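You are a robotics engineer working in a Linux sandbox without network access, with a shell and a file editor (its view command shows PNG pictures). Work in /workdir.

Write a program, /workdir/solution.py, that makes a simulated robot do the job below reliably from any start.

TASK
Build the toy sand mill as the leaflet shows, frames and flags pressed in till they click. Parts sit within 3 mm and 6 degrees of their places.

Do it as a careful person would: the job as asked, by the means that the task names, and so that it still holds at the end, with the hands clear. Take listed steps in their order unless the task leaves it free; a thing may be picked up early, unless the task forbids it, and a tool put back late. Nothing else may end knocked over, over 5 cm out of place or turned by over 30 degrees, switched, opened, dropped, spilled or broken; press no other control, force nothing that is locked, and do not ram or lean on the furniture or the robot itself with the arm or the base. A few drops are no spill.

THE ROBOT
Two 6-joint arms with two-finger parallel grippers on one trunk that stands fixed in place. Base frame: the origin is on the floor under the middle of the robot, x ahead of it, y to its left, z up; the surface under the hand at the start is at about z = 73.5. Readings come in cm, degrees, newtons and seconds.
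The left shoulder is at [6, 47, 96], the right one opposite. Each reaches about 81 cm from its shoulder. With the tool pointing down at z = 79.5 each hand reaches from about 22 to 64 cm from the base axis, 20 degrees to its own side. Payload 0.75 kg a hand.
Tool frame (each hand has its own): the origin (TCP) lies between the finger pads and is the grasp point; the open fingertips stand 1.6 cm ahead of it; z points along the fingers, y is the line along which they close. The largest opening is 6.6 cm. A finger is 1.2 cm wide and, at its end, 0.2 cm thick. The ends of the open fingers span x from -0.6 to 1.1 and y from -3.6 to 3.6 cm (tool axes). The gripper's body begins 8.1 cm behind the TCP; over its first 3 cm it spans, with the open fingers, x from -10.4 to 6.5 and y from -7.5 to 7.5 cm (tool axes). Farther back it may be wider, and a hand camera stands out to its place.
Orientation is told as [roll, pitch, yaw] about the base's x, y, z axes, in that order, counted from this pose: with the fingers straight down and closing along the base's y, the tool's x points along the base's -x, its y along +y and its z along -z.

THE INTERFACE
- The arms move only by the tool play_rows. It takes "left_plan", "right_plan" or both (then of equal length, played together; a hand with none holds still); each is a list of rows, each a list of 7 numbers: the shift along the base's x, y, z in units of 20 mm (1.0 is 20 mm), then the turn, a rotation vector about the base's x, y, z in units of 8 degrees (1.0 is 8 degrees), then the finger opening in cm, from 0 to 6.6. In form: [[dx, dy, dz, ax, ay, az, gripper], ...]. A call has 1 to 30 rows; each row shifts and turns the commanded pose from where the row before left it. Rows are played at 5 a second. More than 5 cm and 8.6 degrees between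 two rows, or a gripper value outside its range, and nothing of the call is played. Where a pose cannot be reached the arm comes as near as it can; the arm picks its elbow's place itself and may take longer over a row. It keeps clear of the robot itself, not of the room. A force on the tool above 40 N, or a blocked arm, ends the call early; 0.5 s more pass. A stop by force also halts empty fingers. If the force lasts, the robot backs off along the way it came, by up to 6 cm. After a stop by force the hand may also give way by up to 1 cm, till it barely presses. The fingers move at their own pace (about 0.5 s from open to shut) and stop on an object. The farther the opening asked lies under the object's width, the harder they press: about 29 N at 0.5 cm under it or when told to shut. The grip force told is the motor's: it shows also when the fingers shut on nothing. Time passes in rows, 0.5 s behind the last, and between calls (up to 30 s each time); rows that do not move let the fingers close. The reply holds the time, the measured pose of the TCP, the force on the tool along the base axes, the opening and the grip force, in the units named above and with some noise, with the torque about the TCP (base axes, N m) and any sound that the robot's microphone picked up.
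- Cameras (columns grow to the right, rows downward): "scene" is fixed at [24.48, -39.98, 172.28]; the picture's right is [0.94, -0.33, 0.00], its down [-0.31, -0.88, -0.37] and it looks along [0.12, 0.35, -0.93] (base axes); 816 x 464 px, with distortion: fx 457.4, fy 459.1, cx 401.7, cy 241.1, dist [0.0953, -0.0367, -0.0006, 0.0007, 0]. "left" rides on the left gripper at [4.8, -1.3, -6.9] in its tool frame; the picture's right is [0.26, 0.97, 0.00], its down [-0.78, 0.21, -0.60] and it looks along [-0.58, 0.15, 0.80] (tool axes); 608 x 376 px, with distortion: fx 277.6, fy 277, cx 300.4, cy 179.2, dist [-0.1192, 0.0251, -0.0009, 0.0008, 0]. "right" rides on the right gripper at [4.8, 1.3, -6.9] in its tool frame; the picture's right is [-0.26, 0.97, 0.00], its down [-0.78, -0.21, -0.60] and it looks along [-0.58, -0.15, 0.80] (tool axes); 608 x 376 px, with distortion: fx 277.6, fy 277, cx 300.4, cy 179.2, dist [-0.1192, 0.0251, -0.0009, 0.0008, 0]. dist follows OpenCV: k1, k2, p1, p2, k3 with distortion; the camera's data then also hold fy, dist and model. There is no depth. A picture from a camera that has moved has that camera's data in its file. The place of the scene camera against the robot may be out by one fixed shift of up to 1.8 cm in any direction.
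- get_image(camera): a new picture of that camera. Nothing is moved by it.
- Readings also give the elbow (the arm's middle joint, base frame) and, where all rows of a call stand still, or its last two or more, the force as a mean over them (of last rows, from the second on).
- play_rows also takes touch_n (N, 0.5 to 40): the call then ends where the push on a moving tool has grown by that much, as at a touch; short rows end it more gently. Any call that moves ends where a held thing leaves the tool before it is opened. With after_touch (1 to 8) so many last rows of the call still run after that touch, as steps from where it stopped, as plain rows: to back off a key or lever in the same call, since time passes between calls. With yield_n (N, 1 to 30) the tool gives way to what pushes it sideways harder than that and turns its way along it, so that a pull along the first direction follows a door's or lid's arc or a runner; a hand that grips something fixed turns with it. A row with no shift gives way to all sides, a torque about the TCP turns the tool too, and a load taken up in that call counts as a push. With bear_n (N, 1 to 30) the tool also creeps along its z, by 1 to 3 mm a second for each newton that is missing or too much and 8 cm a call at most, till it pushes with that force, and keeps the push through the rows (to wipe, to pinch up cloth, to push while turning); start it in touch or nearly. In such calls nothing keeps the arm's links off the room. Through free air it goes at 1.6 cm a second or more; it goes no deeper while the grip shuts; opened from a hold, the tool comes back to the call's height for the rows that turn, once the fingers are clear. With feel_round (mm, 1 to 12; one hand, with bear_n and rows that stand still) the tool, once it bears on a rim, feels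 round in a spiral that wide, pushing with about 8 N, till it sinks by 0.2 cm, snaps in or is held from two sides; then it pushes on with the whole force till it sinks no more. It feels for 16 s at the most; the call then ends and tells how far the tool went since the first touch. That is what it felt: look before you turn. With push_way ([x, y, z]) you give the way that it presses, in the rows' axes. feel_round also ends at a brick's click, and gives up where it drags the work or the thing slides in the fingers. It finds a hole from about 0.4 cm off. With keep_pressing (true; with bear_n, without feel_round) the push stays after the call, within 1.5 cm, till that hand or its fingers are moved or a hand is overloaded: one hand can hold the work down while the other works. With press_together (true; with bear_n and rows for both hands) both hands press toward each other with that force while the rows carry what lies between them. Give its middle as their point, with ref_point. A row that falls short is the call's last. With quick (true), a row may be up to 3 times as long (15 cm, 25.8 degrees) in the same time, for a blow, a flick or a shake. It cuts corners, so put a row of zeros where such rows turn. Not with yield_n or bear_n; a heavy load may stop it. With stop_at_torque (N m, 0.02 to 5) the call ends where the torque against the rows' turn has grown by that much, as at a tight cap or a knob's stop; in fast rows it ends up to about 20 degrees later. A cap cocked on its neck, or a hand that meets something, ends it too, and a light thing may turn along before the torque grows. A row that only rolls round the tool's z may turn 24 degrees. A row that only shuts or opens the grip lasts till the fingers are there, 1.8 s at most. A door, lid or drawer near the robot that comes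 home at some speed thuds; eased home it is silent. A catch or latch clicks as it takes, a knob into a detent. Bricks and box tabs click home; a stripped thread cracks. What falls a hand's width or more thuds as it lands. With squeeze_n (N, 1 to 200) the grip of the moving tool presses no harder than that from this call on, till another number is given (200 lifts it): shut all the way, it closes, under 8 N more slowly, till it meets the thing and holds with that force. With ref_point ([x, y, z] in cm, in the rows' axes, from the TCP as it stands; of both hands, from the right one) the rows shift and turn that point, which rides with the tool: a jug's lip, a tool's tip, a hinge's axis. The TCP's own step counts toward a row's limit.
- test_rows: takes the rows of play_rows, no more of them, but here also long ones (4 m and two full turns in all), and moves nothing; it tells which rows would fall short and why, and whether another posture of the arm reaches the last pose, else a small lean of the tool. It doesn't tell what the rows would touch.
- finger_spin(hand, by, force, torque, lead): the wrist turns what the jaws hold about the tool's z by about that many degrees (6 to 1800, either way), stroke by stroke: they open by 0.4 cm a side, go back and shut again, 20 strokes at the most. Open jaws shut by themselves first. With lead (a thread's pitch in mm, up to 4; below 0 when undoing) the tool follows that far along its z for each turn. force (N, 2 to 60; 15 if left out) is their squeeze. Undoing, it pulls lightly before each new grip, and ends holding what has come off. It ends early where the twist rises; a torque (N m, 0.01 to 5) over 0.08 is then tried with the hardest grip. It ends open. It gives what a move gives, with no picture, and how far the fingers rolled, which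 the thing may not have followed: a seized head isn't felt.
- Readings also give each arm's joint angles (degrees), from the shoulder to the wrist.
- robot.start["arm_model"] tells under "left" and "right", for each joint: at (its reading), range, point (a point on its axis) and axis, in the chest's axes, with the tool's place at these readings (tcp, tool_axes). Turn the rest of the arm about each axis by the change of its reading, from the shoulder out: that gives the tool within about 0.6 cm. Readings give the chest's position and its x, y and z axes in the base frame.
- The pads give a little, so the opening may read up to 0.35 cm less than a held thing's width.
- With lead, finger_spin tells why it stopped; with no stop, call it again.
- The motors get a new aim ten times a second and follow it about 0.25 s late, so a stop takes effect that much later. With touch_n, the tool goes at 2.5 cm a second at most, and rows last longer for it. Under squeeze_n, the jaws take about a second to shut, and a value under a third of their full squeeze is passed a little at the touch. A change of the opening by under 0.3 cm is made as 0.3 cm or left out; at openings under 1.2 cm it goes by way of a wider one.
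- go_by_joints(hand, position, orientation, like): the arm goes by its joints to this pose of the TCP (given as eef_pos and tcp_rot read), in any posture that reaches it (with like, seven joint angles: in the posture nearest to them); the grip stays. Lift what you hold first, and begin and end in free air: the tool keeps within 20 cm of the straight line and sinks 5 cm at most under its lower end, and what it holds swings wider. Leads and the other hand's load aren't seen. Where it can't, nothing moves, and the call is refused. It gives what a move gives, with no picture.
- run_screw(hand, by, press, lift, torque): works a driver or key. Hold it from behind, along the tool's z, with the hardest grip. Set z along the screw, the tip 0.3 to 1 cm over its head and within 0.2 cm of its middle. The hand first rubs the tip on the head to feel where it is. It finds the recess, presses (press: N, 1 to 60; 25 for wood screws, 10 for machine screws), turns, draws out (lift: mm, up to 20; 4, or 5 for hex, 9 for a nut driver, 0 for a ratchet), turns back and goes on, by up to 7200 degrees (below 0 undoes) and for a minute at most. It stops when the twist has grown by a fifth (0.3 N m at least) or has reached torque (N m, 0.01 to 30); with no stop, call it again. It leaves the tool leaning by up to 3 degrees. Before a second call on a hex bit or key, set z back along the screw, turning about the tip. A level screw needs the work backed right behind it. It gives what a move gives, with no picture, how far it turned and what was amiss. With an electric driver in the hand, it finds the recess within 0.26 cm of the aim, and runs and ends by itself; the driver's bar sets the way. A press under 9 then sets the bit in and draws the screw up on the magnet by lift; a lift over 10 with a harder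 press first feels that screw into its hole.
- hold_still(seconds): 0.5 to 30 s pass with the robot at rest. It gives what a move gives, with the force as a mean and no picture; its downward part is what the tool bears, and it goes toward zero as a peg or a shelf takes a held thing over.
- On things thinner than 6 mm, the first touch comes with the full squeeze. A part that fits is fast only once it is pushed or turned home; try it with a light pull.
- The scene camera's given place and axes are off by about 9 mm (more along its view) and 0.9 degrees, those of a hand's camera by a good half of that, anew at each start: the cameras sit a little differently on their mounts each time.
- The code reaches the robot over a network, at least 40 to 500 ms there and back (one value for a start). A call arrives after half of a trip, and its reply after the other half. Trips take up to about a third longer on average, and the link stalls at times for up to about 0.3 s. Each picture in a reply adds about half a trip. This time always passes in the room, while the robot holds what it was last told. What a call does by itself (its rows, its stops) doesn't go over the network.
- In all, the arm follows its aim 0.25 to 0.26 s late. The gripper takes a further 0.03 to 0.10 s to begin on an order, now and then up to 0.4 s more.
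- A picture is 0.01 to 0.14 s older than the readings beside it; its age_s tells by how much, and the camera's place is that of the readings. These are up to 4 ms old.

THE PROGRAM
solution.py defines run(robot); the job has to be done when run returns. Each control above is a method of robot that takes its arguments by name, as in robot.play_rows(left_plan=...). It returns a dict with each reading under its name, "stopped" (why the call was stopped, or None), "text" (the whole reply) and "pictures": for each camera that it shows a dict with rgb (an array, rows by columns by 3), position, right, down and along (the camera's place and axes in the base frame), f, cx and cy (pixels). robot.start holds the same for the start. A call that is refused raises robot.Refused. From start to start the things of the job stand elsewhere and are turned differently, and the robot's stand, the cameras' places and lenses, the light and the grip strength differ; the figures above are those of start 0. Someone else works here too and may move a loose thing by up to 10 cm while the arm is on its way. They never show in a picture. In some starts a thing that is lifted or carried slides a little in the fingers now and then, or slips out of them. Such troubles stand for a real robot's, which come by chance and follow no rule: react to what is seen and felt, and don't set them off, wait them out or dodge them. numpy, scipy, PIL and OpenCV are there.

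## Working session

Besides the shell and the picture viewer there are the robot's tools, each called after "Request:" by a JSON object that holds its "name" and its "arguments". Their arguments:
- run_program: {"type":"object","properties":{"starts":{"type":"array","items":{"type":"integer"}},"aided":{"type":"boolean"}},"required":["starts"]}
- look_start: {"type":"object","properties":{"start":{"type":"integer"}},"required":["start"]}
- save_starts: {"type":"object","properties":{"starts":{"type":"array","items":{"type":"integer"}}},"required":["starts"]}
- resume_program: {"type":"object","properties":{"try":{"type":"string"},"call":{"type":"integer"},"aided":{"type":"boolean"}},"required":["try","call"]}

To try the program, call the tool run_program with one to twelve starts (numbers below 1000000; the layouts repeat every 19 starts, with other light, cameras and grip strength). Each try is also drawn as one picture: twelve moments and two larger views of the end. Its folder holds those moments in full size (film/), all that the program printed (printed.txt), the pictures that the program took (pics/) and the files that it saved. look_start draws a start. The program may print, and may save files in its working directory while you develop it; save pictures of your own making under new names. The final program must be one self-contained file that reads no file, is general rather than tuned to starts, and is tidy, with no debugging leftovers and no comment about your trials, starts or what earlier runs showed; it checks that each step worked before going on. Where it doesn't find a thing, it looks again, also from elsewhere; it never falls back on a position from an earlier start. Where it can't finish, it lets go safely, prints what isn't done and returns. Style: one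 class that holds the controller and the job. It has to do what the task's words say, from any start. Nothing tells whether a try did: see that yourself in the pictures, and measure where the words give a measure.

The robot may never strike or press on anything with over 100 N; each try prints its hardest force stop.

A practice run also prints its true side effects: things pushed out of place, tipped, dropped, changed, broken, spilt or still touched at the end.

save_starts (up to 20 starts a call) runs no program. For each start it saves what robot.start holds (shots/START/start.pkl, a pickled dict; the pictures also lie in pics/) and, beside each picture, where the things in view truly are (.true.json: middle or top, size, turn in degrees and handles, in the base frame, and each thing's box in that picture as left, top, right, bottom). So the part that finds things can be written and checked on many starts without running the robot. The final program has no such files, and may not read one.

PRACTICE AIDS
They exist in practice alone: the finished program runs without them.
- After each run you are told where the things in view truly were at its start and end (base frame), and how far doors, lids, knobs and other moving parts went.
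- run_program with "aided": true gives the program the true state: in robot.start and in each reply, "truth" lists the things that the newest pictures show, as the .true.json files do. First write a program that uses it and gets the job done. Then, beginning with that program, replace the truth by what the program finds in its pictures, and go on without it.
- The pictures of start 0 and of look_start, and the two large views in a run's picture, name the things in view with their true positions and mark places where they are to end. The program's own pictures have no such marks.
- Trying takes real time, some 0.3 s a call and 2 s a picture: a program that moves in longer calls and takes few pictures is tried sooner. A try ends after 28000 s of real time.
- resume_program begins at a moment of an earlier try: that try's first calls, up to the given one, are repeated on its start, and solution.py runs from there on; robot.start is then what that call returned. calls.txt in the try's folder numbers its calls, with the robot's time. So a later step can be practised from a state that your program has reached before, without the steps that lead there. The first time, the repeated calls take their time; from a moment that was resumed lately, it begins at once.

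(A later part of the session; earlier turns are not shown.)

```bash
cd /workdir && sed -n 420,740p src/g_robot.py
```

```text
        """The cheapest hold that two places have in common, and its cost."""
        return min(((here[key].cost + there[key].cost, key) for key in here if key in there), default=(np.inf, None))

    def free_spots(self, part):
        """Level spots with room around them, the best first, each with the height of its floor."""
        (near, right), (far, left) = WORK_AREA
        spots = np.array([(x, y, TABLE + 2) for x in range(near, far) for y in range(right, left)])
        room = np.minimum(self.obstacles(part).query(spots)[0], 10)
        for board in self.boards:
            edge = np.abs((np.abs(apply(inv(board.pose), spots)[:, :2]) - BOARD_HALF).max(1))
            room[edge < 0.5 * (part.kind.mesh.high - part.kind.mesh.low).max()] = 0
        shoulder = min(SHOULDER.values(), key=lambda each: norm(each - middle_of(part)))
        merit = room - 0.4 * np.maximum(np.abs(norm((spots - shoulder)[:, :2], axis=1) - 40) - 6, 0)
        merit -= 0.04 * norm(spots - middle_of(part), axis=1)
        for _ in range(2):
            spot = spots[merit.argmax()]
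            merit[norm(spots - spot, axis=1) < 8] = -np.inf
            yield np.r_[spot[:2], self.floor(spot[None])]

    def stopovers(self, part):
        """Batches of places where a part can be put down to be taken anew: in its stands, then on free spots."""
        its_kind, tree = part.kind, self.obstacles(part)
        board, stands, yaws = {"flag": (1, FLAG_STANDS, range(0, 360, 45)), "funnel": (1, [FUNNEL_STAND], [0]),
                               "frame": (0, FRAME_STANDS, [90])}.get(its_kind.name.split()[-1], (0, (), ()))
        board = self.boards[board]
        yield [self.site(pose(stand, turn(yaw * Z)), board) for stand in stands for yaw in yaws
               if tree.query(apply(board.pose, stand + 1.5 * Z))[0] > 1.3]
        places = [place for rest, place in resting_poses(its_kind, 45) if rest or not stands]
        for spot in self.free_spots(part):
            yield [self.site(moved(place, spot - np.r_[apply(place, its_kind.mesh.middle)[:2], TABLE]))
                   for place in places]

    def plan(self, part, goal):
        """The next move of a part toward a site: the arm, the grip, the tool pose and where it goes first."""
        here = self.holds(part, place_of(part), dict.fromkeys(SIDE, [2.5 * Z]), SLACK)
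        ends = [SimpleNamespace(site=goal, holds=self.site_holds(part, goal), cost=0.0)]

        def cheapest(start):
            return min(((self.link(start, end.holds)[0] + end.cost, k) for k, end in enumerate(ends)))

        for batch in self.stopovers(part) if here and part is not self.basin else ():
            if cheapest(here)[0] < 14 + 10 * (len(ends) > 1):
                break
            stops = [SimpleNamespace(site=site, holds=self.site_holds(part, site), cost=np.inf) for site in batch]
            ends += stops
            for stop in ends[1:] * 2:
                stop.cost = min(stop.cost, cheapest(stop.holds)[0] + 4)
        cost, best = cheapest(here)
        if cost == np.inf:
            self.lose(part, "cannot be taken to its place from where it seems to lie")
        hand, number = key = self.link(here, ends[best].holds)[1]
        return self.arms[hand], part.kind.grips[number], here[key].tool, ends[best].site

    # ------------------------------------------------------------------------------- picking

    def spot(self, part, view):
        """Finds a loose part in a close view, where it was or nearby."""
        others, middle = self.others(part), middle_of(part)
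        shift, _ = best_shift(view, visible_edges(view, [part]), 16)
        shift = view.pose[:3, :2] @ (shift / view.focal * apply(inv(view.pose), middle)[2])
        finds = [thing(part.kind, moved(part.pose, shift)) for _ in range(2)]
        for find, reaches in zip(finds, ((10, 6, 4, 3, 2), (4, 4, 3, 2))):
            refine(find, [view], others, reaches)
        best = max(finds, key=likelihood)
        rival = search([view], part.kind, others, middle[:2] + [[-12], [12]])
        if rival and likelihood(rival) > 1.25 * likelihood(best):
            best = rival
        if best.merit < 0.28:
            self.lose(part, "is not where it was")
        part.pose = nearest_twin(part.kind, best.pose, part.pose)

    def come_near(self, part, goal):
        """Plans a move and looks at the part from close by, anew if that shows it elsewhere."""
        for _ in range(3):
            arm, hold, tool, site = self.plan(part, goal)
            planned, middle, yaw = part.pose, middle_of(part), heading(tool[:, 1]) - 90
            yaw += np.copysign(30, wrap(heading(middle - SHOULDER[arm.hand]) - yaw))
            vantage, arm.opening = self.vantage(arm, middle, yaw, 19), WIDEST
            self.travel(arm, raised(arm.hand, tool, 10) if vantage is None else vantage)
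            view = self.look(arm)
            self.spot(part, view)
            if (misfit(part.kind, part.pose, planned) < (2, 20)).all():
                arm.hold = hold
                return arm, tool, site, view
        return self.lose(part, "looks different each time")

    @staticmethod
    def grasp(part, hold, planned):
        """The tool pose for a grip that is most like the planned one, with the fingers side by side if they nearly are."""
        tool = nearest_twin(part.kind, part.pose, planned @ inv(hold.tool)) @ hold.tool
        tips, closing = tool @ pose(FINGERTIP * Z), tool[:3, 1]
        if abs(closing[2]) < 0.3:
            tips = moved(tips, vector=swing(closing, closing * (1, 1, 0)))
        return tips @ pose(-FINGERTIP * Z)

    def pick(self, part, goal):
        """Takes a part up.  Returns the arm and the site that the grip was chosen for."""
        attach(part, None)
        arm, tool, site, view = self.come_near(part, goal)
        hold, tip = arm.hold, FINGERTIP * Z
        arm.opening = min(hold.width + 3, WIDEST)
        self.travel(arm, raised(arm.hand, self.grasp(part, hold, tool), 4.5))
        refine(part, [view, self.look(arm)], self.others(part))
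        if part.last_merit < 0.25:
            self.lose(part, "is no longer where it was")
        tool, arm.opening = self.grasp(part, hold, tool), min(hold.width + SLACK, WIDEST)
        self.settle(arm, raised(arm.hand, tool, 3.6 if part.kind.name.endswith("frame") else 2.2), tip, 0.25)
        for height in (1.3, 0.6, 0, 0):
            error = self.nudge(arm, moved(tool, height * Z), tip)
            if error[2] < -0.7:
                self.lose(part, "is in the way of the fingers")
            if not height and norm(error[:3]) < 0.13:
                break
        self.set_fingers(arm, hold.width + 0.3)
        arm.opening = 0.0
        self.play(arm, [self.command_for(arm, arm.q)] * 3)
        if not self.holding(arm):
            self.lose(part, "was not caught by the fingers")
        out = part.pose[:3, 2] if part.pose[2, 2] > 0.98 and part.kind.axis is not X else Z
        part.origin = self.site(part.pose)
        attach(part, arm)
        self.lift(arm, (part.kind.entry + 1.5) * out)
        if not self.holding(arm):
            self.lose(part, "slipped out of the fingers")
        loosen(part, (0.4, 0.15, 0.4), 8)
        fit([self.look(arm)], [part], (16, 10, 6, 4, 3, 2))
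        return arm, site

    @staticmethod
    def holding(arm):
        return arm.opening == 0 and abs(arm.width - arm.hold.width) < 0.42

    # ------------------------------------------------------------------------------- placing

    def post_helper(self, worker, point, tools):
        """Takes the other hand to where it sees the work from the side.  Returns it, or None if there is no such pose."""
        helper, tree, options = self.arms[OTHER[worker.hand]], self.obstacles(), []
        joints = [worker.q] + [inverse(worker.hand, tool) for tool in tools]
        busy = np.vstack([arm_balls(worker.hand, q, worker.width) for q in joints if q is not None])
        own = heading(point - (tools[0] @ worker.mount)[:3, 3])
        for yaw, tilt, distance in product(range(0, 360, 15), (20, 30, 40), (21, 25, 29, 34)):
            tool = self.aimed(helper, point, yaw, tilt, distance)
            q = posture(helper.hand, tool)
            if q is not None:
                cost = strain(q) + 2 * np.cos(np.radians(yaw - own)) ** 2 + distance / 5 - tilt / 20
                options.append((cost + norm(q - helper.q) / 150, q, tool))
        helper.opening = WIDEST
        for _, q, tool in sorted(options, key=lambda option: option[0]):
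            balls = arm_balls(helper.hand, q, WIDEST)
            if gap_between(balls, busy) > HANDS_APART and self.room(balls, tree) > 2 and self.route(helper, tool)[1]:
                self.travel(helper, tool)
                return helper
        return None

    def sight(self, arm, helper, part, base):
        """Fits a part, and the base with all that is in it, to a view from each hand."""
        views = [self.look(each) for each in (helper, arm) if each]
        if helper:
            loosen(views[0], 0.3, 0.7)
        group = [each for each in self.group(base) if each is not part]
        level = pose((*base.pose[:2, 3], TABLE), turn(heading(base.pose[:, 0]) * Z))
        for each in group:
            if each.seat is not None:
                loosen(each, (0.08, 0.08, 0.04), 0.7, nearest_twin(each.kind, each.seat, each.pose))
        loosen(base, (0.5, 0.5, 0.25), (0.6, 0.6, 4), level)
        loosen(part, 0.3, 5)
        fit(views, group + [part], (12, 7, 4, 3, 2, 1.5), 3.0)
        if views[-1].score < 0.3 and base is self.basin:
            self.lose(base, "is not where it was")

    def place(self, arm, part, site):
        """Sets the held part into a site, presses it home, lets go and looks whether it sits."""
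        its_kind, base, way = part.kind, site.base, self.way_in(part, site, arm.hand)
        grip_now = SimpleNamespace(tool=inv(part.pose), width=arm.hold.width, cost=0.0)
        found = self.holds(part, self.site_pose(site), {arm.hand: way[:-1]}, LEAST_SLACK, [grip_now], -0.7)
        if not found:
            raise RuntimeError(f"the {its_kind.name} sits in the fingers so that it cannot be put in")
        wanted = found[arm.hand, 0].tool @ part.pose

        def tool_at(shift):
            return moved(nearest_twin(its_kind, self.site_pose(site), wanted), shift) @ inv(part.pose)

        self.travel(arm, tool_at(way[0]))
        helper = base and self.post_helper(arm, self.site_pose(site)[:3, 3], [tool_at(0 * Z), tool_at(way[1])])
        for aside in 0.18 * np.array([0 * Z, 0 * Z, X, -X, Y, -Y]):
            for shift in way[1:]:
                if base:
                    self.sight(arm, helper, part, base)
                self.settle(arm, tool_at(shift + aside), apply(part.pose, its_kind.foot), 0.3, 1 + 2 * (norm(shift[:2]) > 1))
            if self.insert(arm, part, tool_at(aside), its_kind.clicks and base is self.basin) or not base:
                break
            self.lift(arm, (tool_at(way[-1])[2, 3] - arm.pose[2, 3]) * Z)
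            self.nudge(arm, tool_at(way[1]), 0 * Z)
        else:
            raise RuntimeError(f"the {its_kind.name} does not go in")
        self.let_go(arm, part, base)
        if base:
            if self.clicked:
                part.pose = nearest_twin(its_kind, site.pose, part.pose)
            self.sight(arm, helper, part, base)
            shift, rotation = misfit(its_kind, place_of(part), self.site_pose(site))
            if base is self.basin and not self.clicked and (shift > 0.3 or rotation > 5):
                raise RuntimeError(f"the {its_kind.name} sits {10 * shift:.0f} mm and {rotation:.0f} degrees off")

    def insert(self, arm, part, home, click):
        """Lowers the held part till the tool is home, and presses: lightly, or till it clicks.  Says whether it went in.

        At first only the shoulder moves, which draws the part a little toward it; the aim allows for that.
        """
        foot, entry = apply(part.pose, part.kind.foot), part.kind.entry
        reach = apply(home, foot) - SHOULDER[arm.hand]
        self.creep(arm, moved(home, np.r_[-0.3 * reach[2] * reach[:2] / (reach[:2] @ reach[:2]), entry + 0.15]), foot)

        def height():
            return (apply(arm.pose, foot) - apply(home, foot))[2]

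        self.clicked = False
        levels, step = np.linspace(entry + 0.15, 0, int((entry + 0.15) / 0.55) + 2, retstep=True)
        for level in levels[1:]:
            if entry - level < 1.6:
                self.play(arm, [raised(arm.hand, arm.command, step * k / 3) for k in (1, 2, 3)])
            else:
                self.nudge(arm, moved(home, level * Z), foot)
            if height() > level + 0.6:
                return False
        q, point = inverse(arm.hand, moved(arm.pose, -max(height(), 0) * Z)), apply(arm.pose, foot)
        for force in (3, 8, 12, 16) if click else (2.5,):
            if not self.clicked:
                self.push(arm, q, point, -force * Z)
        went_in = self.clicked if click else height() < 0.35
        self.push(arm, arm.q, point, 0 * Z)
        return went_in

    def let_go(self, arm, part, base):
        """Opens the fingers as far as there is room, and draws them back from the part."""
        tree = self.obstacles()
        width = min(arm.hold.width + SLACK, WIDEST)
        tight = self.room(arm_balls(arm.hand, arm.q, width), tree) < 0.1
        attach(part, base)
        self.set_fingers(arm, arm.hold.width + LEAST_SLACK if tight else width)
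        self.draw_back(arm)

    def draw_back(self, arm):
        """Takes the open fingers off the work, the way that has the most room."""
        tree = self.obstacles()

        def room_along(way):
            joints = [inverse(arm.hand, moved(arm.pose, way * distance)) for distance in (1, 2, 3, 4.5)]
            return sum(-9 if q is None else min(self.room(arm_balls(arm.hand, q, arm.width), tree), 0.5) for q in joints)

        self.lift(arm, 4.5 * max((-arm.pose[:3, 2], Z, unit(Z - arm.pose[:3, 2])), key=room_along))

    # ------------------------------------------------------------------------------- the job

    def free_hands(self):
        """After a mishap: a part that is still held goes back where it came from, and shut fingers open."""
        for arm in self.arms.values():
            part = self.load_of(arm)
            if part and self.holding(arm):
                self.place(arm, part, part.origin)
            elif part or arm.opening == 0:
                if part:
                    attach(part, None)
                    part.lost = True
                self.set_fingers(arm, max(arm.width, arm.hold.width) + SLACK)
                self.draw_back(arm)

    def bring(self, part, goal):
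        """Gets a part into a site, by way of stopovers if it has to, and anew after a mishap."""
        for _ in range(5):
            try:
                self.free_hands()
                for each in (self.basin, part):
                    if each.lost:
                        self.find_again(each)
                arm, site = self.pick(part, goal)
                self.place(arm, part, site)
                if site is goal:
                    return
            except RuntimeError as mishap:
                self.report(mishap)
        raise RuntimeError(f"the {part.kind.name} did not get to its place")

    @staticmethod
    def report(text):
        print(text)

    def set_basin(self):
        """Step 1: stands the basin between the boards, where both hands reach it."""
        left, right = (apply(board.pose, (-BOARD_HALF[0], side * BOARD_HALF[1], 0))
                       for board, side in zip(self.boards, (-1, 1)))
        x, y = max(left[0] + 5, right[0] + 5, 35), np.clip(MIDDLE, right[1] + 11, left[1] - 10.5)
        self.bring(self.basin, self.site(pose((x, y, TABLE), turn(-45 * Z))))

    def steps(self):
        """The leaflet's further steps, as a kind, a place in the basin and what it sits on."""
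        away = np.sign(self.basin.pose[:3, 0] @ (self.basin.pose[:3, 3] - SHOULDER["left"]))
        for name, height, support in LEAFLET:
            first = SPAN * (1 if name == "flag" else away)
            for x in (first, -first) if KINDS[name].clicks else (0,):
                yield KINDS[name], pose((x, 0, height)), support

    def do_step(self, its_kind, seat, support):
        if not any(each.kind is its_kind and each.seat is None for each in self.things):
            self.things.append(self.find(its_kind))
        part = next(each for each in self.things if each.kind is its_kind and each.seat is None)
        supports = [each for each in self.things if each.kind.name == support and each.seat is not None]
        self.bring(part, self.site(seat, self.basin, supports))
        part.seat, part.pose = seat, nearest_twin(its_kind, part.pose, seat)

    def build(self):
        self.survey()
        self.set_basin()
        for step in self.steps():
            self.do_step(*step)
        for arm in self.arms.values():
            self.park(arm)


def run(robot):
    MillBuilder(robot).build()
```

```bash
cd /workdir && cat src/a_geom.py src/b_kin.py src/cc_hand.py
```

```text
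"""Builds the toy sand mill with two arms, guided by the hand cameras.

Every part has a small mesh.  The meshes are fitted to the edges in the pictures, which tells
where a part lies against the fingers and where a held part hangs against the mill.
Lengths are in cm, angles in degrees, poses are 4 x 4 matrices.
"""
from contextlib import suppress
from copy import copy
from functools import lru_cache
from itertools import product
from types import SimpleNamespace

import cv2
import numpy as np
from scipy.optimize import least_squares
from scipy.spatial import cKDTree
from scipy.spatial.distance import cdist
from scipy.spatial.transform import Rotation

# ------------------------------------------------------------------------------------- poses

X, Y, Z = np.eye(3)
norm = np.linalg.norm


def unit(v):
    return v / np.maximum(norm(v, axis=-1, keepdims=True), 1e-12)


def turn(vector):
    """Rotation matrix of a rotation vector."""
    return cv2.Rodrigues(np.radians(np.asarray(vector, float)))[0]


def turn_of(matrix):
    """Rotation vector of a rotation matrix or of a pose."""
    return Rotation.from_matrix(matrix[:3, :3]).as_rotvec(degrees=True)


def pose(position=(0, 0, 0), rotation=np.eye(3)):
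    result = np.eye(4)
    result[:3, :3], result[:3, 3] = rotation, position
    return result


def inv(p):
    return pose(-p[:3, :3].T @ p[:3, 3], p[:3, :3].T)


def apply(p, points):
    return np.asarray(points, float) @ p[:3, :3].T + p[:3, 3]


def moved(p, shift=(0, 0, 0), vector=(0, 0, 0)):
    """The pose shifted, and turned about its own origin, both in the outer axes."""
    return pose(p[:3, 3] + shift, turn(vector) @ p[:3, :3])


def offset(start, end):
    """Shift and rotation vector that `moved` needs to take one pose to another."""
    return np.r_[end[:3, 3] - start[:3, 3], turn_of(end[:3, :3] @ start[:3, :3].T)]


def angle(a, b):
    return np.degrees(np.arccos(np.clip(unit(a) @ unit(b), -1, 1)))


def swing(a, b):
    """Rotation vector of the least turn that takes direction a to direction b."""
    return unit(np.cross(a, b)) * angle(a, b)


def heading(v):
    return np.degrees(np.arctan2(v[1], v[0]))


def wrap(degrees):
    return (degrees + 180) % 360 - 180


# -------------------------------------------------------------------------------------- arms

SIDE = {"left": -1, "right": 1}
OTHER = {"left": "right", "right": "left"}
SHOULDER = {hand: np.array([6.0, -47.0 * side, 96.0]) for hand, side in SIDE.items()}
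UPPER_ARM, FOREARM, HAND = np.array([5.955, 0.0, 30.0]), 30.0, 19.975
JOINT_LOW = np.array([-168.0, -55.0, 24.0, -168.0, 12.0, -168.0])
JOINT_HIGH = np.array([168.0, 66.0, 165.0, 168.0, 120.0, 168.0])
DOWN = np.diag([-1.0, 1.0, -1.0])


def chain(hand, q):
    """Tool pose at these joint angles, with a point on each joint's axis and the axes."""
    point, rotation = SHOULDER[hand], np.eye(3)
    points, axes = [], []
    roll = SIDE[hand] * Z
    links = (0 * Z, UPPER_ARM, FOREARM * Z, 0 * Z, 0 * Z, HAND * Z)
    for value, axis, link in zip(q, (roll, Y, Y, roll, Y, roll), links):
        points.append(point)
        axes.append(rotation @ axis)
        rotation = rotation @ turn(axis * value)
        point = point + rotation @ link
    return pose(point, rotation), np.array(points), np.array(axes)


def forward(hand, q):
    return chain(hand, q)[0]


def jacobian(hand, q, point):
    """Shift of a point that rides with the tool, and the tool's turn, per degree of each joint."""
    _, points, axes = chain(hand, q)
    return np.vstack([np.radians(np.cross(axes, point - points)).T, axes.T])


def inverse(hand, tool):
    """Joint angles for a tool pose, elbow up and wrist bent down; None if it is too far off."""
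    wrist = tool[:3, 3] - HAND * tool[:3, 2] - SHOULDER[hand]
    span, upper = norm(wrist), norm(UPPER_ARM)
    if not 10 < span < upper + FOREARM:
        return None
    crank = angle(UPPER_ARM, Z)
    lift = np.degrees(np.arccos((upper ** 2 + span ** 2 - FOREARM ** 2) / (2 * upper * span)))
    bend = np.degrees(np.arccos((span ** 2 - upper ** 2 - FOREARM ** 2) / (2 * upper * FOREARM)))
    waist, shoulder, elbow = heading(wrist), angle(wrist, Z) - lift - crank, bend + crank
    rest = (turn(Z * waist) @ turn(Y * (shoulder + elbow))).T @ tool[:3, :3]
    side = SIDE[hand]
    return np.array([side * waist, shoulder, elbow, side * heading(rest[:, 2]), angle(rest[:, 2], Z),
                     side * heading([-rest[2, 0], rest[2, 1]])])


def attitude(yaw, tilt=0.0):
    """The tool pointing down, then leaning so that its fingers point to the heading `yaw`."""
    return turn(Z * yaw) @ turn(-Y * tilt) @ DOWN


def posture(hand, tool):
    """Joint angles for a tool pose if the arm can take it with some room to spare, else None."""
    q = inverse(hand, tool)
    off_the_body = norm(tool[:2, 3] - HAND * tool[:2, 2]) > 20
    return q if q is not None and off_the_body and (JOINT_LOW < q).all() and (q < JOINT_HIGH).all() else None


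def strain(q):
    """How awkward a posture is: a stretched elbow, a straight wrist, much roll."""
    if q is None:
        return np.inf
    return (max(50 - q[2], 0) / 16) ** 2 + (max(35 - q[4], 0) / 18) ** 2 + (q[3] / 110) ** 2 + (q[5] / 140) ** 4


def raised(hand, tool, height):
    """The tool pose swung up about the shoulder by about that height, which keeps it in reach."""
    wrist = tool[:3, 3] - HAND * tool[:3, 2] - SHOULDER[hand]
    return moved(tool, turn(unit(np.cross(wrist, Z)) * np.degrees(height / norm(wrist))) @ wrist - wrist)


def joint_path(hand, stops, step):
    """Joint angles through these stops, so close that the tool goes about `step` from one to the next."""
    path = []
    for a, b in zip(stops, stops[1:]):
        poses = [forward(hand, q) for q in np.linspace(a, b, 5)]
        shift, rotation = sum(norm(offset(*pair).reshape(2, 3), axis=1) for pair in zip(poses, poses[1:]))
        path += list(np.linspace(a, b, int(max(shift / step, rotation / 7.5)) + 2)[1:])
    return path


# ------------------------------------------------------------------------------------- hands

FINGERTIP, WIDEST = 1.6, 6.6


def finger_ring(back, side, width):
    """Cross-section of a finger, this far back from its tip."""
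    low, high = max(-0.17 - 0.353 * back, -2.1), min(0.83 + 0.196 * back, 2.0)
    inner, thickness = width / 2 + min(0.095 * back, 0.5), min(0.15 + 0.35 * back, 2.8)
    return rectangle((high - low) / 2, thickness / 2, FINGERTIP - back, (low + high) / 2, side * (inner + thickness / 2))


@lru_cache(maxsize=None)
def fingertips(width):
    return np.vstack([finger_ring(0, side, width) for side in (-1, 1)])


def finger_faces(width, backs):
    return [face for side in (-1, 1) for face in loft([finger_ring(back, side, width) for back in backs])]


@lru_cache(maxsize=None)
def hand_balls(hand, width):
    """Balls that fill the hand, in the tool's axes: rows of x, y, z, radius and the room it needs."""
    balls = [(5.4, 1.45 * SIDE[hand], -7.7, 1.5), (-4, 0, -13, 1.6), (0, 0, -13, 3.3), (0, 0, -17, 3.3)]
    balls += [(x, y, -9.3, 1.3) for x in (-1.8, 0, 1.8) for y in np.linspace(-6.3, 6.3, 7)]
    balls += [(x, y, z, 1.6) for x, z in ((-9.2, -11.8), (-7, -13)) for y in (-1, 1)]
    for side in (-1, 1):
        for back in (0.08, 0.35, 0.7, 1.1, 1.6, 2.2, 2.9, 3.7, 4.7, 5.9, 7.2, 8.5):
            ring = finger_ring(back, side, width)
            low, high, middle = ring.min(0), ring.max(0), ring.mean(0)
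            radius = (high[1] - low[1]) / 2
            balls += [(x, *middle[1:], radius) for x in np.linspace(low[0] + radius, high[0] - radius, 3)]
    balls = np.array(balls)
    return np.c_[balls, 0.2 + 0.05 * (FINGERTIP - balls[:, 2])]


def arm_balls(hand, q, width, load=None):
    """The same in the base frame, with the forearm and with points of a held part."""
    tool, joints, _ = chain(hand, q)
    balls = hand_balls(hand, round(width, 1))
    if load is not None:
        balls = np.vstack([balls, np.c_[load, np.full((len(load), 2), 0.2)]])
    forearm = np.c_[np.linspace(joints[3], joints[2], 6), np.full(6, 3.5), np.full(6, 1.2)]
    return np.vstack([np.c_[apply(tool, balls[:, :3]), balls[:, 3:]], forearm])


def gap_between(a, b):
    return (cdist(a[:, :3], b[:, :3]) - a[:, 3:4] - b[:, 3]).min()
```

```bash
cd /workdir && cat src/d_parts.py; cat build.sh devwrap.py t_full.py
```

```text
# ------------------------------------------------------------------------------------- parts

Z_TO_X = np.array([[0.0, 0, 1], [1, 0, 0], [0, 1, 0]])
SPAN = 4.2      # Distance of the frames and of the flags from the middle of the mill.
PEG = 1.76      # Distance of a frame's pegs from its middle.
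TABLE = 73.5
BOARD, BOARD_HALF = 0.9, (14, 11.5)     # The two boards on which the parts are laid out.
# Holes on the boards in which parts can stand.
FRAME_STANDS = [(9, y, 2.1) for y in (-8.7, -2.9, 2.9, 8.7)]
FLAG_STANDS = (10, -SPAN, 2.1), (10, SPAN, 2.1)
FUNNEL_STAND = -8.5, -7, 2.3


def box(half_x, half_y, low, high, x=0.0, y=0.0, holes=()):
    return block(rectangle(half_x, half_y, low, x, y), rectangle(half_x, half_y, high, x, y), blind=holes)


def slot_hole(half_x, half_y, top, bottom, x=0.0, y=0.0):
    return [rectangle(half_x, half_y, z, x, y) for z in (top, bottom)]


def round_hole(radius, top, bottom, x=0.0, y=0.0, count=14):
    return [circle(radius, z, x, count) + y * Y for z in (top, bottom)]


def basin_faces():
    profile = (0.5, 0), (0.1, 0.25), (0, 1.3), (0.22, 1.3), (0.42, 0.65), (0.57, 0.46), (0.82, 0.4)
    faces = loft([rounded(8.5 - inset, 6 - inset, 2 - inset, z) for inset, z in profile])
    for x in (-SPAN, SPAN):
        faces += box(1.1, 2.59, 0.4, 1.6, x, holes=[slot_hole(0.53, 1.04, 1.6, 0.55, x)])
    return faces + lathe([(2.19, 0.4), (2.19, 0.9), (2.1, 0.9), (2.1, 0.401)])


def frame_faces(height, slot):
    half = [(2.2, 0), (2.2, height), (0.78, height), (0.38, height - 0.6), (0.38, slot)]
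    faces = placed(plate(np.array(half + [(-y, z) for y, z in half[::-1]]), 0.395), Z_TO_X)
    for y in (-PEG, PEG):
        faces += loft([rectangle(size, size, height + z, 0, y) for size, z in ((0.35, 0), (0.35, 0.7), (0.22, 0.9))])
    return faces + loft([rectangle(size, size + 0.5, z) for size, z in ((0.26, -0.9), (0.39, -0.73), (0.39, 0))])


def deck_faces(sockets):
    holes = [slot_hole(0.53, 0.53, 1.2, 0, x, y) for x in (-SPAN, SPAN) for y in (-PEG, PEG)]
    return block(rectangle(5.6, 2.6, 0), rectangle(5.6, 2.6, 1.2), holes + [round_hole(1.05, 1.2, 0, count=20)], sockets)


def wheel_faces(radius):
    faces = lathe([(0.3, -4.9), (0.3, -3.6), (0.65, -3.6), (0.65, 3.6), (0.3, 3.6), (0.3, 4.9)], 14)
    for z in (-1.3, 1.15):
        faces += lathe([(radius, z), (radius, z + 0.15)])
    return placed(faces, Z_TO_X)


def funnel_faces():
    return lathe([(0.76, -1.1), (0.85, -0.9), (0.85, 0), (1.4, 0), (1.4, 0.4), (0.87, 0.4), (2.9, 2.7), (2.9, 4.0),
                  (2.65, 4.0), (2.65, 2.8), (0.62, 0.5)])


def sieve_faces():
    faces = lathe([(2.37, -0.8), (2.5, 0), (2.9, 0), (2.9, 0.3), (2.18, 0.3), (2.15, -0.7)])
    return faces + lathe([(0.6, -0.7), (0.6, 1.82), (0.52, 1.9)], 16)


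def flag_faces():
    faces = lathe([(0.22, -0.9), (0.3, -0.75), (0.3, 0), (0.63, 0), (0.63, 0.4), (0.3, 0.4), (0.3, 7.6)], 14)
    return faces + placed(plate(np.array([(0.3, 5.45), (2.62, 6.4), (0.3, 7.35)]), 0.05), turn(90 * X))


def frame_board_faces():
    faces = box(*BOARD_HALF, 0, BOARD)
    for x, y, z in FRAME_STANDS:
        faces += box(2.5, 1.2, BOARD, z, x, y, [slot_hole(1.04, 0.53, z, 1.05, x, y)])
    return faces


def wheel_board_faces():
    x, y, z = FUNNEL_STAND
    faces = box(*BOARD_HALF, 0, BOARD) + box(2, 2, BOARD, z, x, y, [round_hole(1.05, z, 1, x, y)])
    faces += box(1.2, 6.5, BOARD, 2.1, 10, 0, [round_hole(0.44, z, 1, x, y) for x, y, z in FLAG_STANDS])
    for x, top in ((-9.5, 5.1), (0, 4.4)):
        for y in (4.8 - SPAN, 4.8 + SPAN):
            faces += box(1.2, 0.4, BOARD, top, x, y)
    return faces


def grip(point, yaw, tilt, depth, width, cost=0.0):
    """A way to hold a part: the pads close on `point`, which lies `depth` behind the fingertips.

    With no yaw they close along the part's y, and a tilt lowers the hand's camera.
    """
    tool = pose(point, attitude(yaw, tilt)) @ pose((-0.3, 0, depth - FINGERTIP))
    return SimpleNamespace(tool=tool, width=width, cost=cost + min((tilt / 35) ** 2, 3))


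def kind(name, colour, faces, grips=(), entry=0.9, foot=-0.9, axis=None, flips=True, rests=(), core=None, clicks=False):
    """What there is to know of one kind of part.

    entry: how far it sinks into its place.  foot: height of what enters first.
    axis: about which it is round.  flips: whether half a turn about its z leaves it the same.
    rests: rotation vectors of the ways it can lie other than upright.  core: a mesh that hides.
    """
    spins = [np.eye(3)] if axis is None else [turn(axis * spin) for spin in range(0, 360, 15)]
    twins = spins + [spin @ turn(180 * Z) for spin in spins if flips and axis is not Z]
    return SimpleNamespace(
        name=name, colour=colour, mesh=mesh(faces), cloud=cloud_of(faces), core=core and mesh(core), grips=grips,
        entry=entry, foot=foot * Z, axis=axis, flips=flips, twins=[pose(rotation=twin) for twin in twins],
        rests=[0 * Z, *rests], clicks=clicks)


def frame_kind(colour, height, slot):
    grips = [grip((height - 1.3) * Z, 0, tilt, 1.0, 4.4) for tilt in range(-45, 46, 5)]
    grips += [grip((height - 2.0) * Z, 0, tilt, 0.1, 4.4) for tilt in (-60, -50, 50, 60)]
    return kind(colour + " frame", colour, frame_faces(height, slot), grips, rests=[90 * Y, 90 * X], clicks=True)


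def deck_kind(colour, sockets):
    grips = [grip((x, 0, 0.75), 0, tilt, 0.45, 5.2, abs(x)) for tilt in range(-40, 41, 5) for x in (0, -1.5, 1.5)]
    return kind(colour + " deck", colour, deck_faces(sockets), grips, foot=0, rests=[180 * X, 90 * X])


def wheel_kind(colour, radius, entry):
    grips = [grip((radius / 2 + 0.5) * Z, 90, 0, radius / 2 - 0.55, 2.6)]
    core = placed(lathe([(radius - 0.1, -1.15), (radius - 0.1, 1.15)]), Z_TO_X)
    return kind(colour + " wheel", colour, wheel_faces(radius), grips, entry, 0, X, rests=[12 * radius * Y], core=core)


def flag_grips():
    """Grips on the pole: from all round for a flag that stands, and steeper ones for a flag that lies."""
    ways = [*product((2.2, 3.4), range(0, 360, 15), (35, 45, 55)),
            *product((1.6, 3.0, 4.4), (90, 270), (40, 50, 60, 75, 90, 105, 120))]
    return [grip(height * Z, yaw, sign * tilt, 0.25, 0.6, height / 3) for height, yaw, tilt in ways for sign in (-1, 1)]


TILTS = range(-40, 41, 10)
KINDS = {each.name: each for each in (
    kind("frame board", "wood", frame_board_faces(), flips=False),
    kind("wheel board", "wood", wheel_board_faces(), flips=False),
    kind("basin", "blue", basin_faces(), entry=1.0, foot=0, grips=[
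        grip((SPAN, 0, 1.2), yaw, tilt, 0.45, width, width / 10)
        for yaw, width in ((0, 5.2), (180, 5.2), (90, 2.2), (-90, 2.2)) for tilt in TILTS]),
    kind("cup", "pink", lathe([(1.78, 0), (2.1, 1.8), (1.86, 1.8), (1.62, 0.32)]), entry=0.5, foot=0, axis=Z,
         rests=[180 * X, 80 * X], grips=[grip(1.6 * Z, 0, tilt, 0.7, 4.2) for tilt in TILTS]),
    frame_kind("red", 8.0, 3.9),
    frame_kind("orange", 5.8, 2.5),
    deck_kind("green", [slot_hole(0.53, 1.04, 1.2, 0.2, x) for x in (-SPAN, SPAN)]),
    deck_kind("white", [round_hole(0.44, 1.2, 0.2, x) for x in (-SPAN, SPAN)]),
    wheel_kind("yellow", 3.0, 5.0),
    wheel_kind("purple", 2.3, 4.2),
    kind("funnel", "red", funnel_faces(), entry=1.1, foot=-1.1, axis=Z, rests=[60 * X, 90 * X, 180 * X],
         grips=[grip(3.35 * Z, 0, tilt, 0.7, 5.8) for tilt in range(-100, 101, 10)]),
    kind("sieve", "yellow", sieve_faces(), entry=0.8, foot=-0.8, axis=Z, rests=[145 * X],
         grips=[grip(1.3 * Z, 0, tilt, 0.6, 1.2) for tilt in TILTS]),
    kind("flag", "green", flag_faces(), flag_grips(), flips=False, rests=[92 * X, -92 * X], clicks=True),
)}

# The leaflet's steps: each part, its height over the basin's bottom, and what it sits on.
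# The basin's label is at its -y, and the pennants point to its +x.
LEAFLET = (("cup", 0.4, "basin"), ("red frame", 1.6, "basin"), ("yellow wheel", 5.8, "red frame"),
           ("green deck", 9.6, "red frame"), ("orange frame", 10.8, "green deck"), ("purple wheel", 13.6, "orange frame"),
           ("white deck", 16.6, "orange frame"), ("flag", 17.8, "white deck"), ("funnel", 17.8, "white deck"),
           ("sieve", 21.8, "funnel"))


def levelled(its_kind, place):
    """The pose of a round part, spun so that one of its cross axes is level."""
    if its_kind.axis is None:
        return place
    axis = place[:3, :3] @ its_kind.axis
    level = unit(np.cross(Z, axis) if abs(axis[2]) < 0.99 else np.cross(axis, X))
    columns = (np.cross(level, axis), level, axis) if its_kind.axis is Z else (axis, level, np.cross(axis, level))
    return pose(place[:3, 3], np.array(columns).T)


def nearest_twin(its_kind, place, wanted):
    """Of the poses that look the same as this one, that which is turned most like the wanted one."""
    twin = max((place @ twin for twin in its_kind.twins), key=lambda each: np.trace(each[:3, :3].T @ wanted[:3, :3]))
    if its_kind.axis is None:
        return twin
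    return pose(place[:3, 3], turn(swing(wanted[:3, :3] @ its_kind.axis, twin[:3, :3] @ its_kind.axis)) @ wanted[:3, :3])


def misfit(its_kind, place, wanted):
    """How far, in cm and degrees, the middle of a part is from where it is wanted."""
    twin, middle = nearest_twin(its_kind, place, wanted), pose(its_kind.mesh.middle)
    return norm(offset(twin @ middle, wanted @ middle).reshape(2, 3), axis=1)


def thing(its_kind, its_pose, base=None):
    """A part or a board.  If it rides on a base, the basin or a hand, its pose is in the base's axes."""
    return SimpleNamespace(kind=its_kind, pose=its_pose, base=base, seat=None, lost=False, stiffness=None, hand=None)


def carrier_of(part, view=None):
    """Pose of what the part rides on, now or at the time of a view."""
    if part.base is None:
        return np.eye(4)
    return view.tools[part.base.hand] if view and part.base.hand else part.base.pose


def place_of(part, view=None):
    return carrier_of(part, view) @ part.pose


def middle_of(part):
    return apply(place_of(part), part.kind.mesh.middle)


def attach(part, base):
    place = place_of(part)
    part.base = base
    part.pose = inv(carrier_of(part)) @ place


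#!/bin/bash
# build.sh [tail]: concatenates the sources; with a tail, a development version
cd /workdir; cat $(ls src/*.py | LC_ALL=C sort) > solution.py
if [ -n "$1" ]; then cat devtools.py devwrap.py $1 >> solution.py; fi
python -c "import ast;ast.parse(open('solution.py').read())" && wc -l solution.py

class Rec:
    "records every call; pictures stay in pics/"
    def __init__(s,robot):
        s.r=robot; s.start=robot.start; s.Refused=robot.Refused; s.n=0; s.pics=0; s.f=open('rec.pkl','wb'); s.truth={}
        pickle.dump(('start',{},robot.start),s.f)
    def __getattr__(s,name):
        def call(**kw):
            o=getattr(s.r,name)(**kw); s.n+=1
            if name=='get_image': s.pics+=1; s.seen=o.get('truth',[])
            pickle.dump((name,kw,dict(o,pictures={c:{k:v for k,v in p.items() if k!='rgb'} for c,p in (o.get('pictures') or {}).items()})),s.f); s.f.flush()
            return o
        return call

import traceback,io
class KP(pickle.Pickler):
    def persistent_id(s,o):
        if isinstance(o,NS) and KINDS.get(getattr(o,'name',None)) is o: return o.name
class KU(pickle.Unpickler):
    def persistent_load(s,n): return KINDS[n]
LOG=None
def log(*a): print(*a,file=LOG or sys.stdout,flush=True)
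def ps(p): return '%s %s'%(p[:3,3].round(2),turn_of(p).round(1))
def ts(t): return '%s yaw%.0f tilt%.0f roll%.0f'%(t[:3,3].round(1),wrap(heading(t[:,1])-90),np.degrees(np.arctan2(-t[2,0],-t[2,2])),np.degrees(np.arcsin(t[2,1])))
_fit=fit; DEV=NS(b=None,f=None,n=0,quiet=0)
def fit(views,parts,*a):
    b=DEV.b; keep=b and not DEV.quiet and all(hasattr(v,'pic') for v in views)
    if keep:
        lite=[NS(**{k:x for k,x in vars(v).items() if k not in('image','hsv','masks','blocked')}) for v in views]
        KP(DEV.f).dump((b.robot.n,lite,parts,a)); DEV.f.flush(); before=[x.pose for x in (parts[-1],parts[0],views[0])]
    _fit(views,parts,*a)
    if keep:
        p=parts[-1]; log('  fit#%d'%DEV.n,p.kind.name,'held' if p.base and p.base.hand else '','s%.2f n%d'%(p.score,p.support),offset(before[0],p.pose),*(('| base s%.2f'%parts[0].score,offset(before[1],parts[0].pose)) if len(parts)>1 else ()),'| views',np.array([v.score for v in views])); DEV.n+=1
_search=search
def search(*a):
    DEV.quiet+=1
    try: p=_search(*a)
    finally: DEV.quiet-=1
    if DEV.b and len(a[0])>1: log('  search',a[1].name,p and ('m%.2f d%.2f'%(p.merit,p.detail),middle_of(p),round(angle(p.pose[:3,2],Z))))
    return p
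STD=('time','left_','right_','chest','left joints','right joints')
class Dev(MillBuilder):
    def __init__(s,robot):
        global LOG
        LOG=open('log.txt','w'); super().__init__(Rec(robot)); DEV.b=s; DEV.f=open('fits.pkl','wb'); s.k=0; s.notes=[]
    def at(s): return '[%d t%.0f cpu%.0f]'%(s.robot.n,s.reply['time'],time.process_time())
    def look(s,arm,picture=None):
        v=super().look(arm,picture)
        if picture is None: v.pic=s.robot.pics-1; v.widths={h:a.width for h,a in s.arms.items()}; v.first=v.pose
        return v
    def take_in(s,r):
        super().take_in(r); x=[l for l in r['text'].split('\n') if not l.startswith(STD)]
        if x and s.robot.n: log('  !!',s.at(),x)
    def save(s,tag):
        f=open('state_%s.pkl'%tag,'wb'); KP(f).dump({k:v for k,v in vars(s).items() if k!='robot'}); f.close()
    def plan(s,part,goal):
        s.save('plan%d'%s.robot.n); o=super().plan(part,goal)
        log(' plan',s.at(),part.kind.name,middle_of(part),o[0].hand,ts(o[2]),'w',o[1].width,'direct' if o[3] is goal else 'via '+ps(o[3].pose)); return o
    def creep(s,arm,tool,point):
        e0=apply(tool,point)-apply(arm.pose,point); n=s.robot.n; super().creep(arm,tool,point)
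        log('   creep',s.at(),s.robot.n-n,e0,offset(arm.pose@pose(point),tool@pose(point)))
    def play(s,arm,c):
        super().play(arm,c)
        if getattr(s,'trace',None): log('     at',apply(arm.pose,s.trace[1])-apply(*s.trace))
    def insert(s,arm,part,home,click):
        s.trace=(home,apply(part.pose,part.kind.foot))
        try: o=super().insert(arm,part,home,click)
        finally: s.trace=None
        log('  insert',s.at(),o,s.clicked)
        if not o: s.notes.append('%d:miss'%s.k)
        return o
    def report(s,x):
        log('MISHAP',s.at(),x); s.notes.append('%d:%s'%(s.k,x))
    def travel(s,arm,tool):
        super().travel(arm,tool); e=offset(arm.pose,tool); log('  travel',s.at(),arm.hand[0],ts(tool),'q',arm.q.round(),'err %.1f %.1f'%(norm(e[:3]),norm(e[3:])))
    def nudge(s,arm,*a):
        e=super().nudge(arm,*a); log('    nudge',e); return e
    def push(s,arm,q,point,force,*a):
        super().push(arm,q,point,force,*a); log('   push',s.at(),force,offset(forward(arm.hand,q),arm.pose),s.reply[arm.hand+'_wrist_force'],'w',arm.width)
    def place(s,arm,part,site):
        try: return super().place(arm,part,site)
        finally: log(' placed',s.at(),part.kind.name,misfit(part.kind,place_of(part),s.site_pose(site)),ps(part.pose),s.true(part.kind.name))
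    def true(s,name):
        T=getattr(s.robot,'seen',[]); B=[t for t in T if 'basin' in t['name']]; P=[t for t in T if NAMES.get(t['name'])==name]
        if not B: return 'ABS '+' '.join('%s y%.0f t%d'%(t['centre'],t['yaw'],t['tilt']) for t in P)
        b=pose(np.array(B[0]['centre'])-.8*Z,turn(Z*B[0]['yaw']))
        return 'TRUE '+' '.join('%s y%.0f t%d'%(apply(inv(b),t['centre']),wrap(t['yaw']-B[0]['yaw']),t['tilt']) for t in P)+' basin %s %s'%(B[0]['centre'],B[0]['yaw'])
    def do_step(s,*a):
        s.save('step%d'%s.k); log('STEP',s.k,a[0].name,s.at())
        try: super().do_step(*a)
        except RuntimeError as e:
            if a[0].name not in ('flag','cup','yellow wheel','purple wheel'): raise
            s.report('GIVEN UP'); s.free_hands()
            for t in [t for t in s.things if t.kind is a[0] and t.seat is None][:1]: s.things=[x for x in s.things if x is not t]
        s.k+=1
    def set_basin(s):
        s.save('basin'); log('BASIN',s.at(),[a.bias for a in s.arms.values()]); super().set_basin()

def run(robot):
    cv2.setNumThreads(1); b=Dev(robot)
    try: b.build()
    except Exception: log(traceback.format_exc()); print('FAILED at step',b.k,traceback.format_exc().split('\n')[-2])
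    log('END',b.at()); print(b.at(),'; '.join(b.notes)[:600])
```

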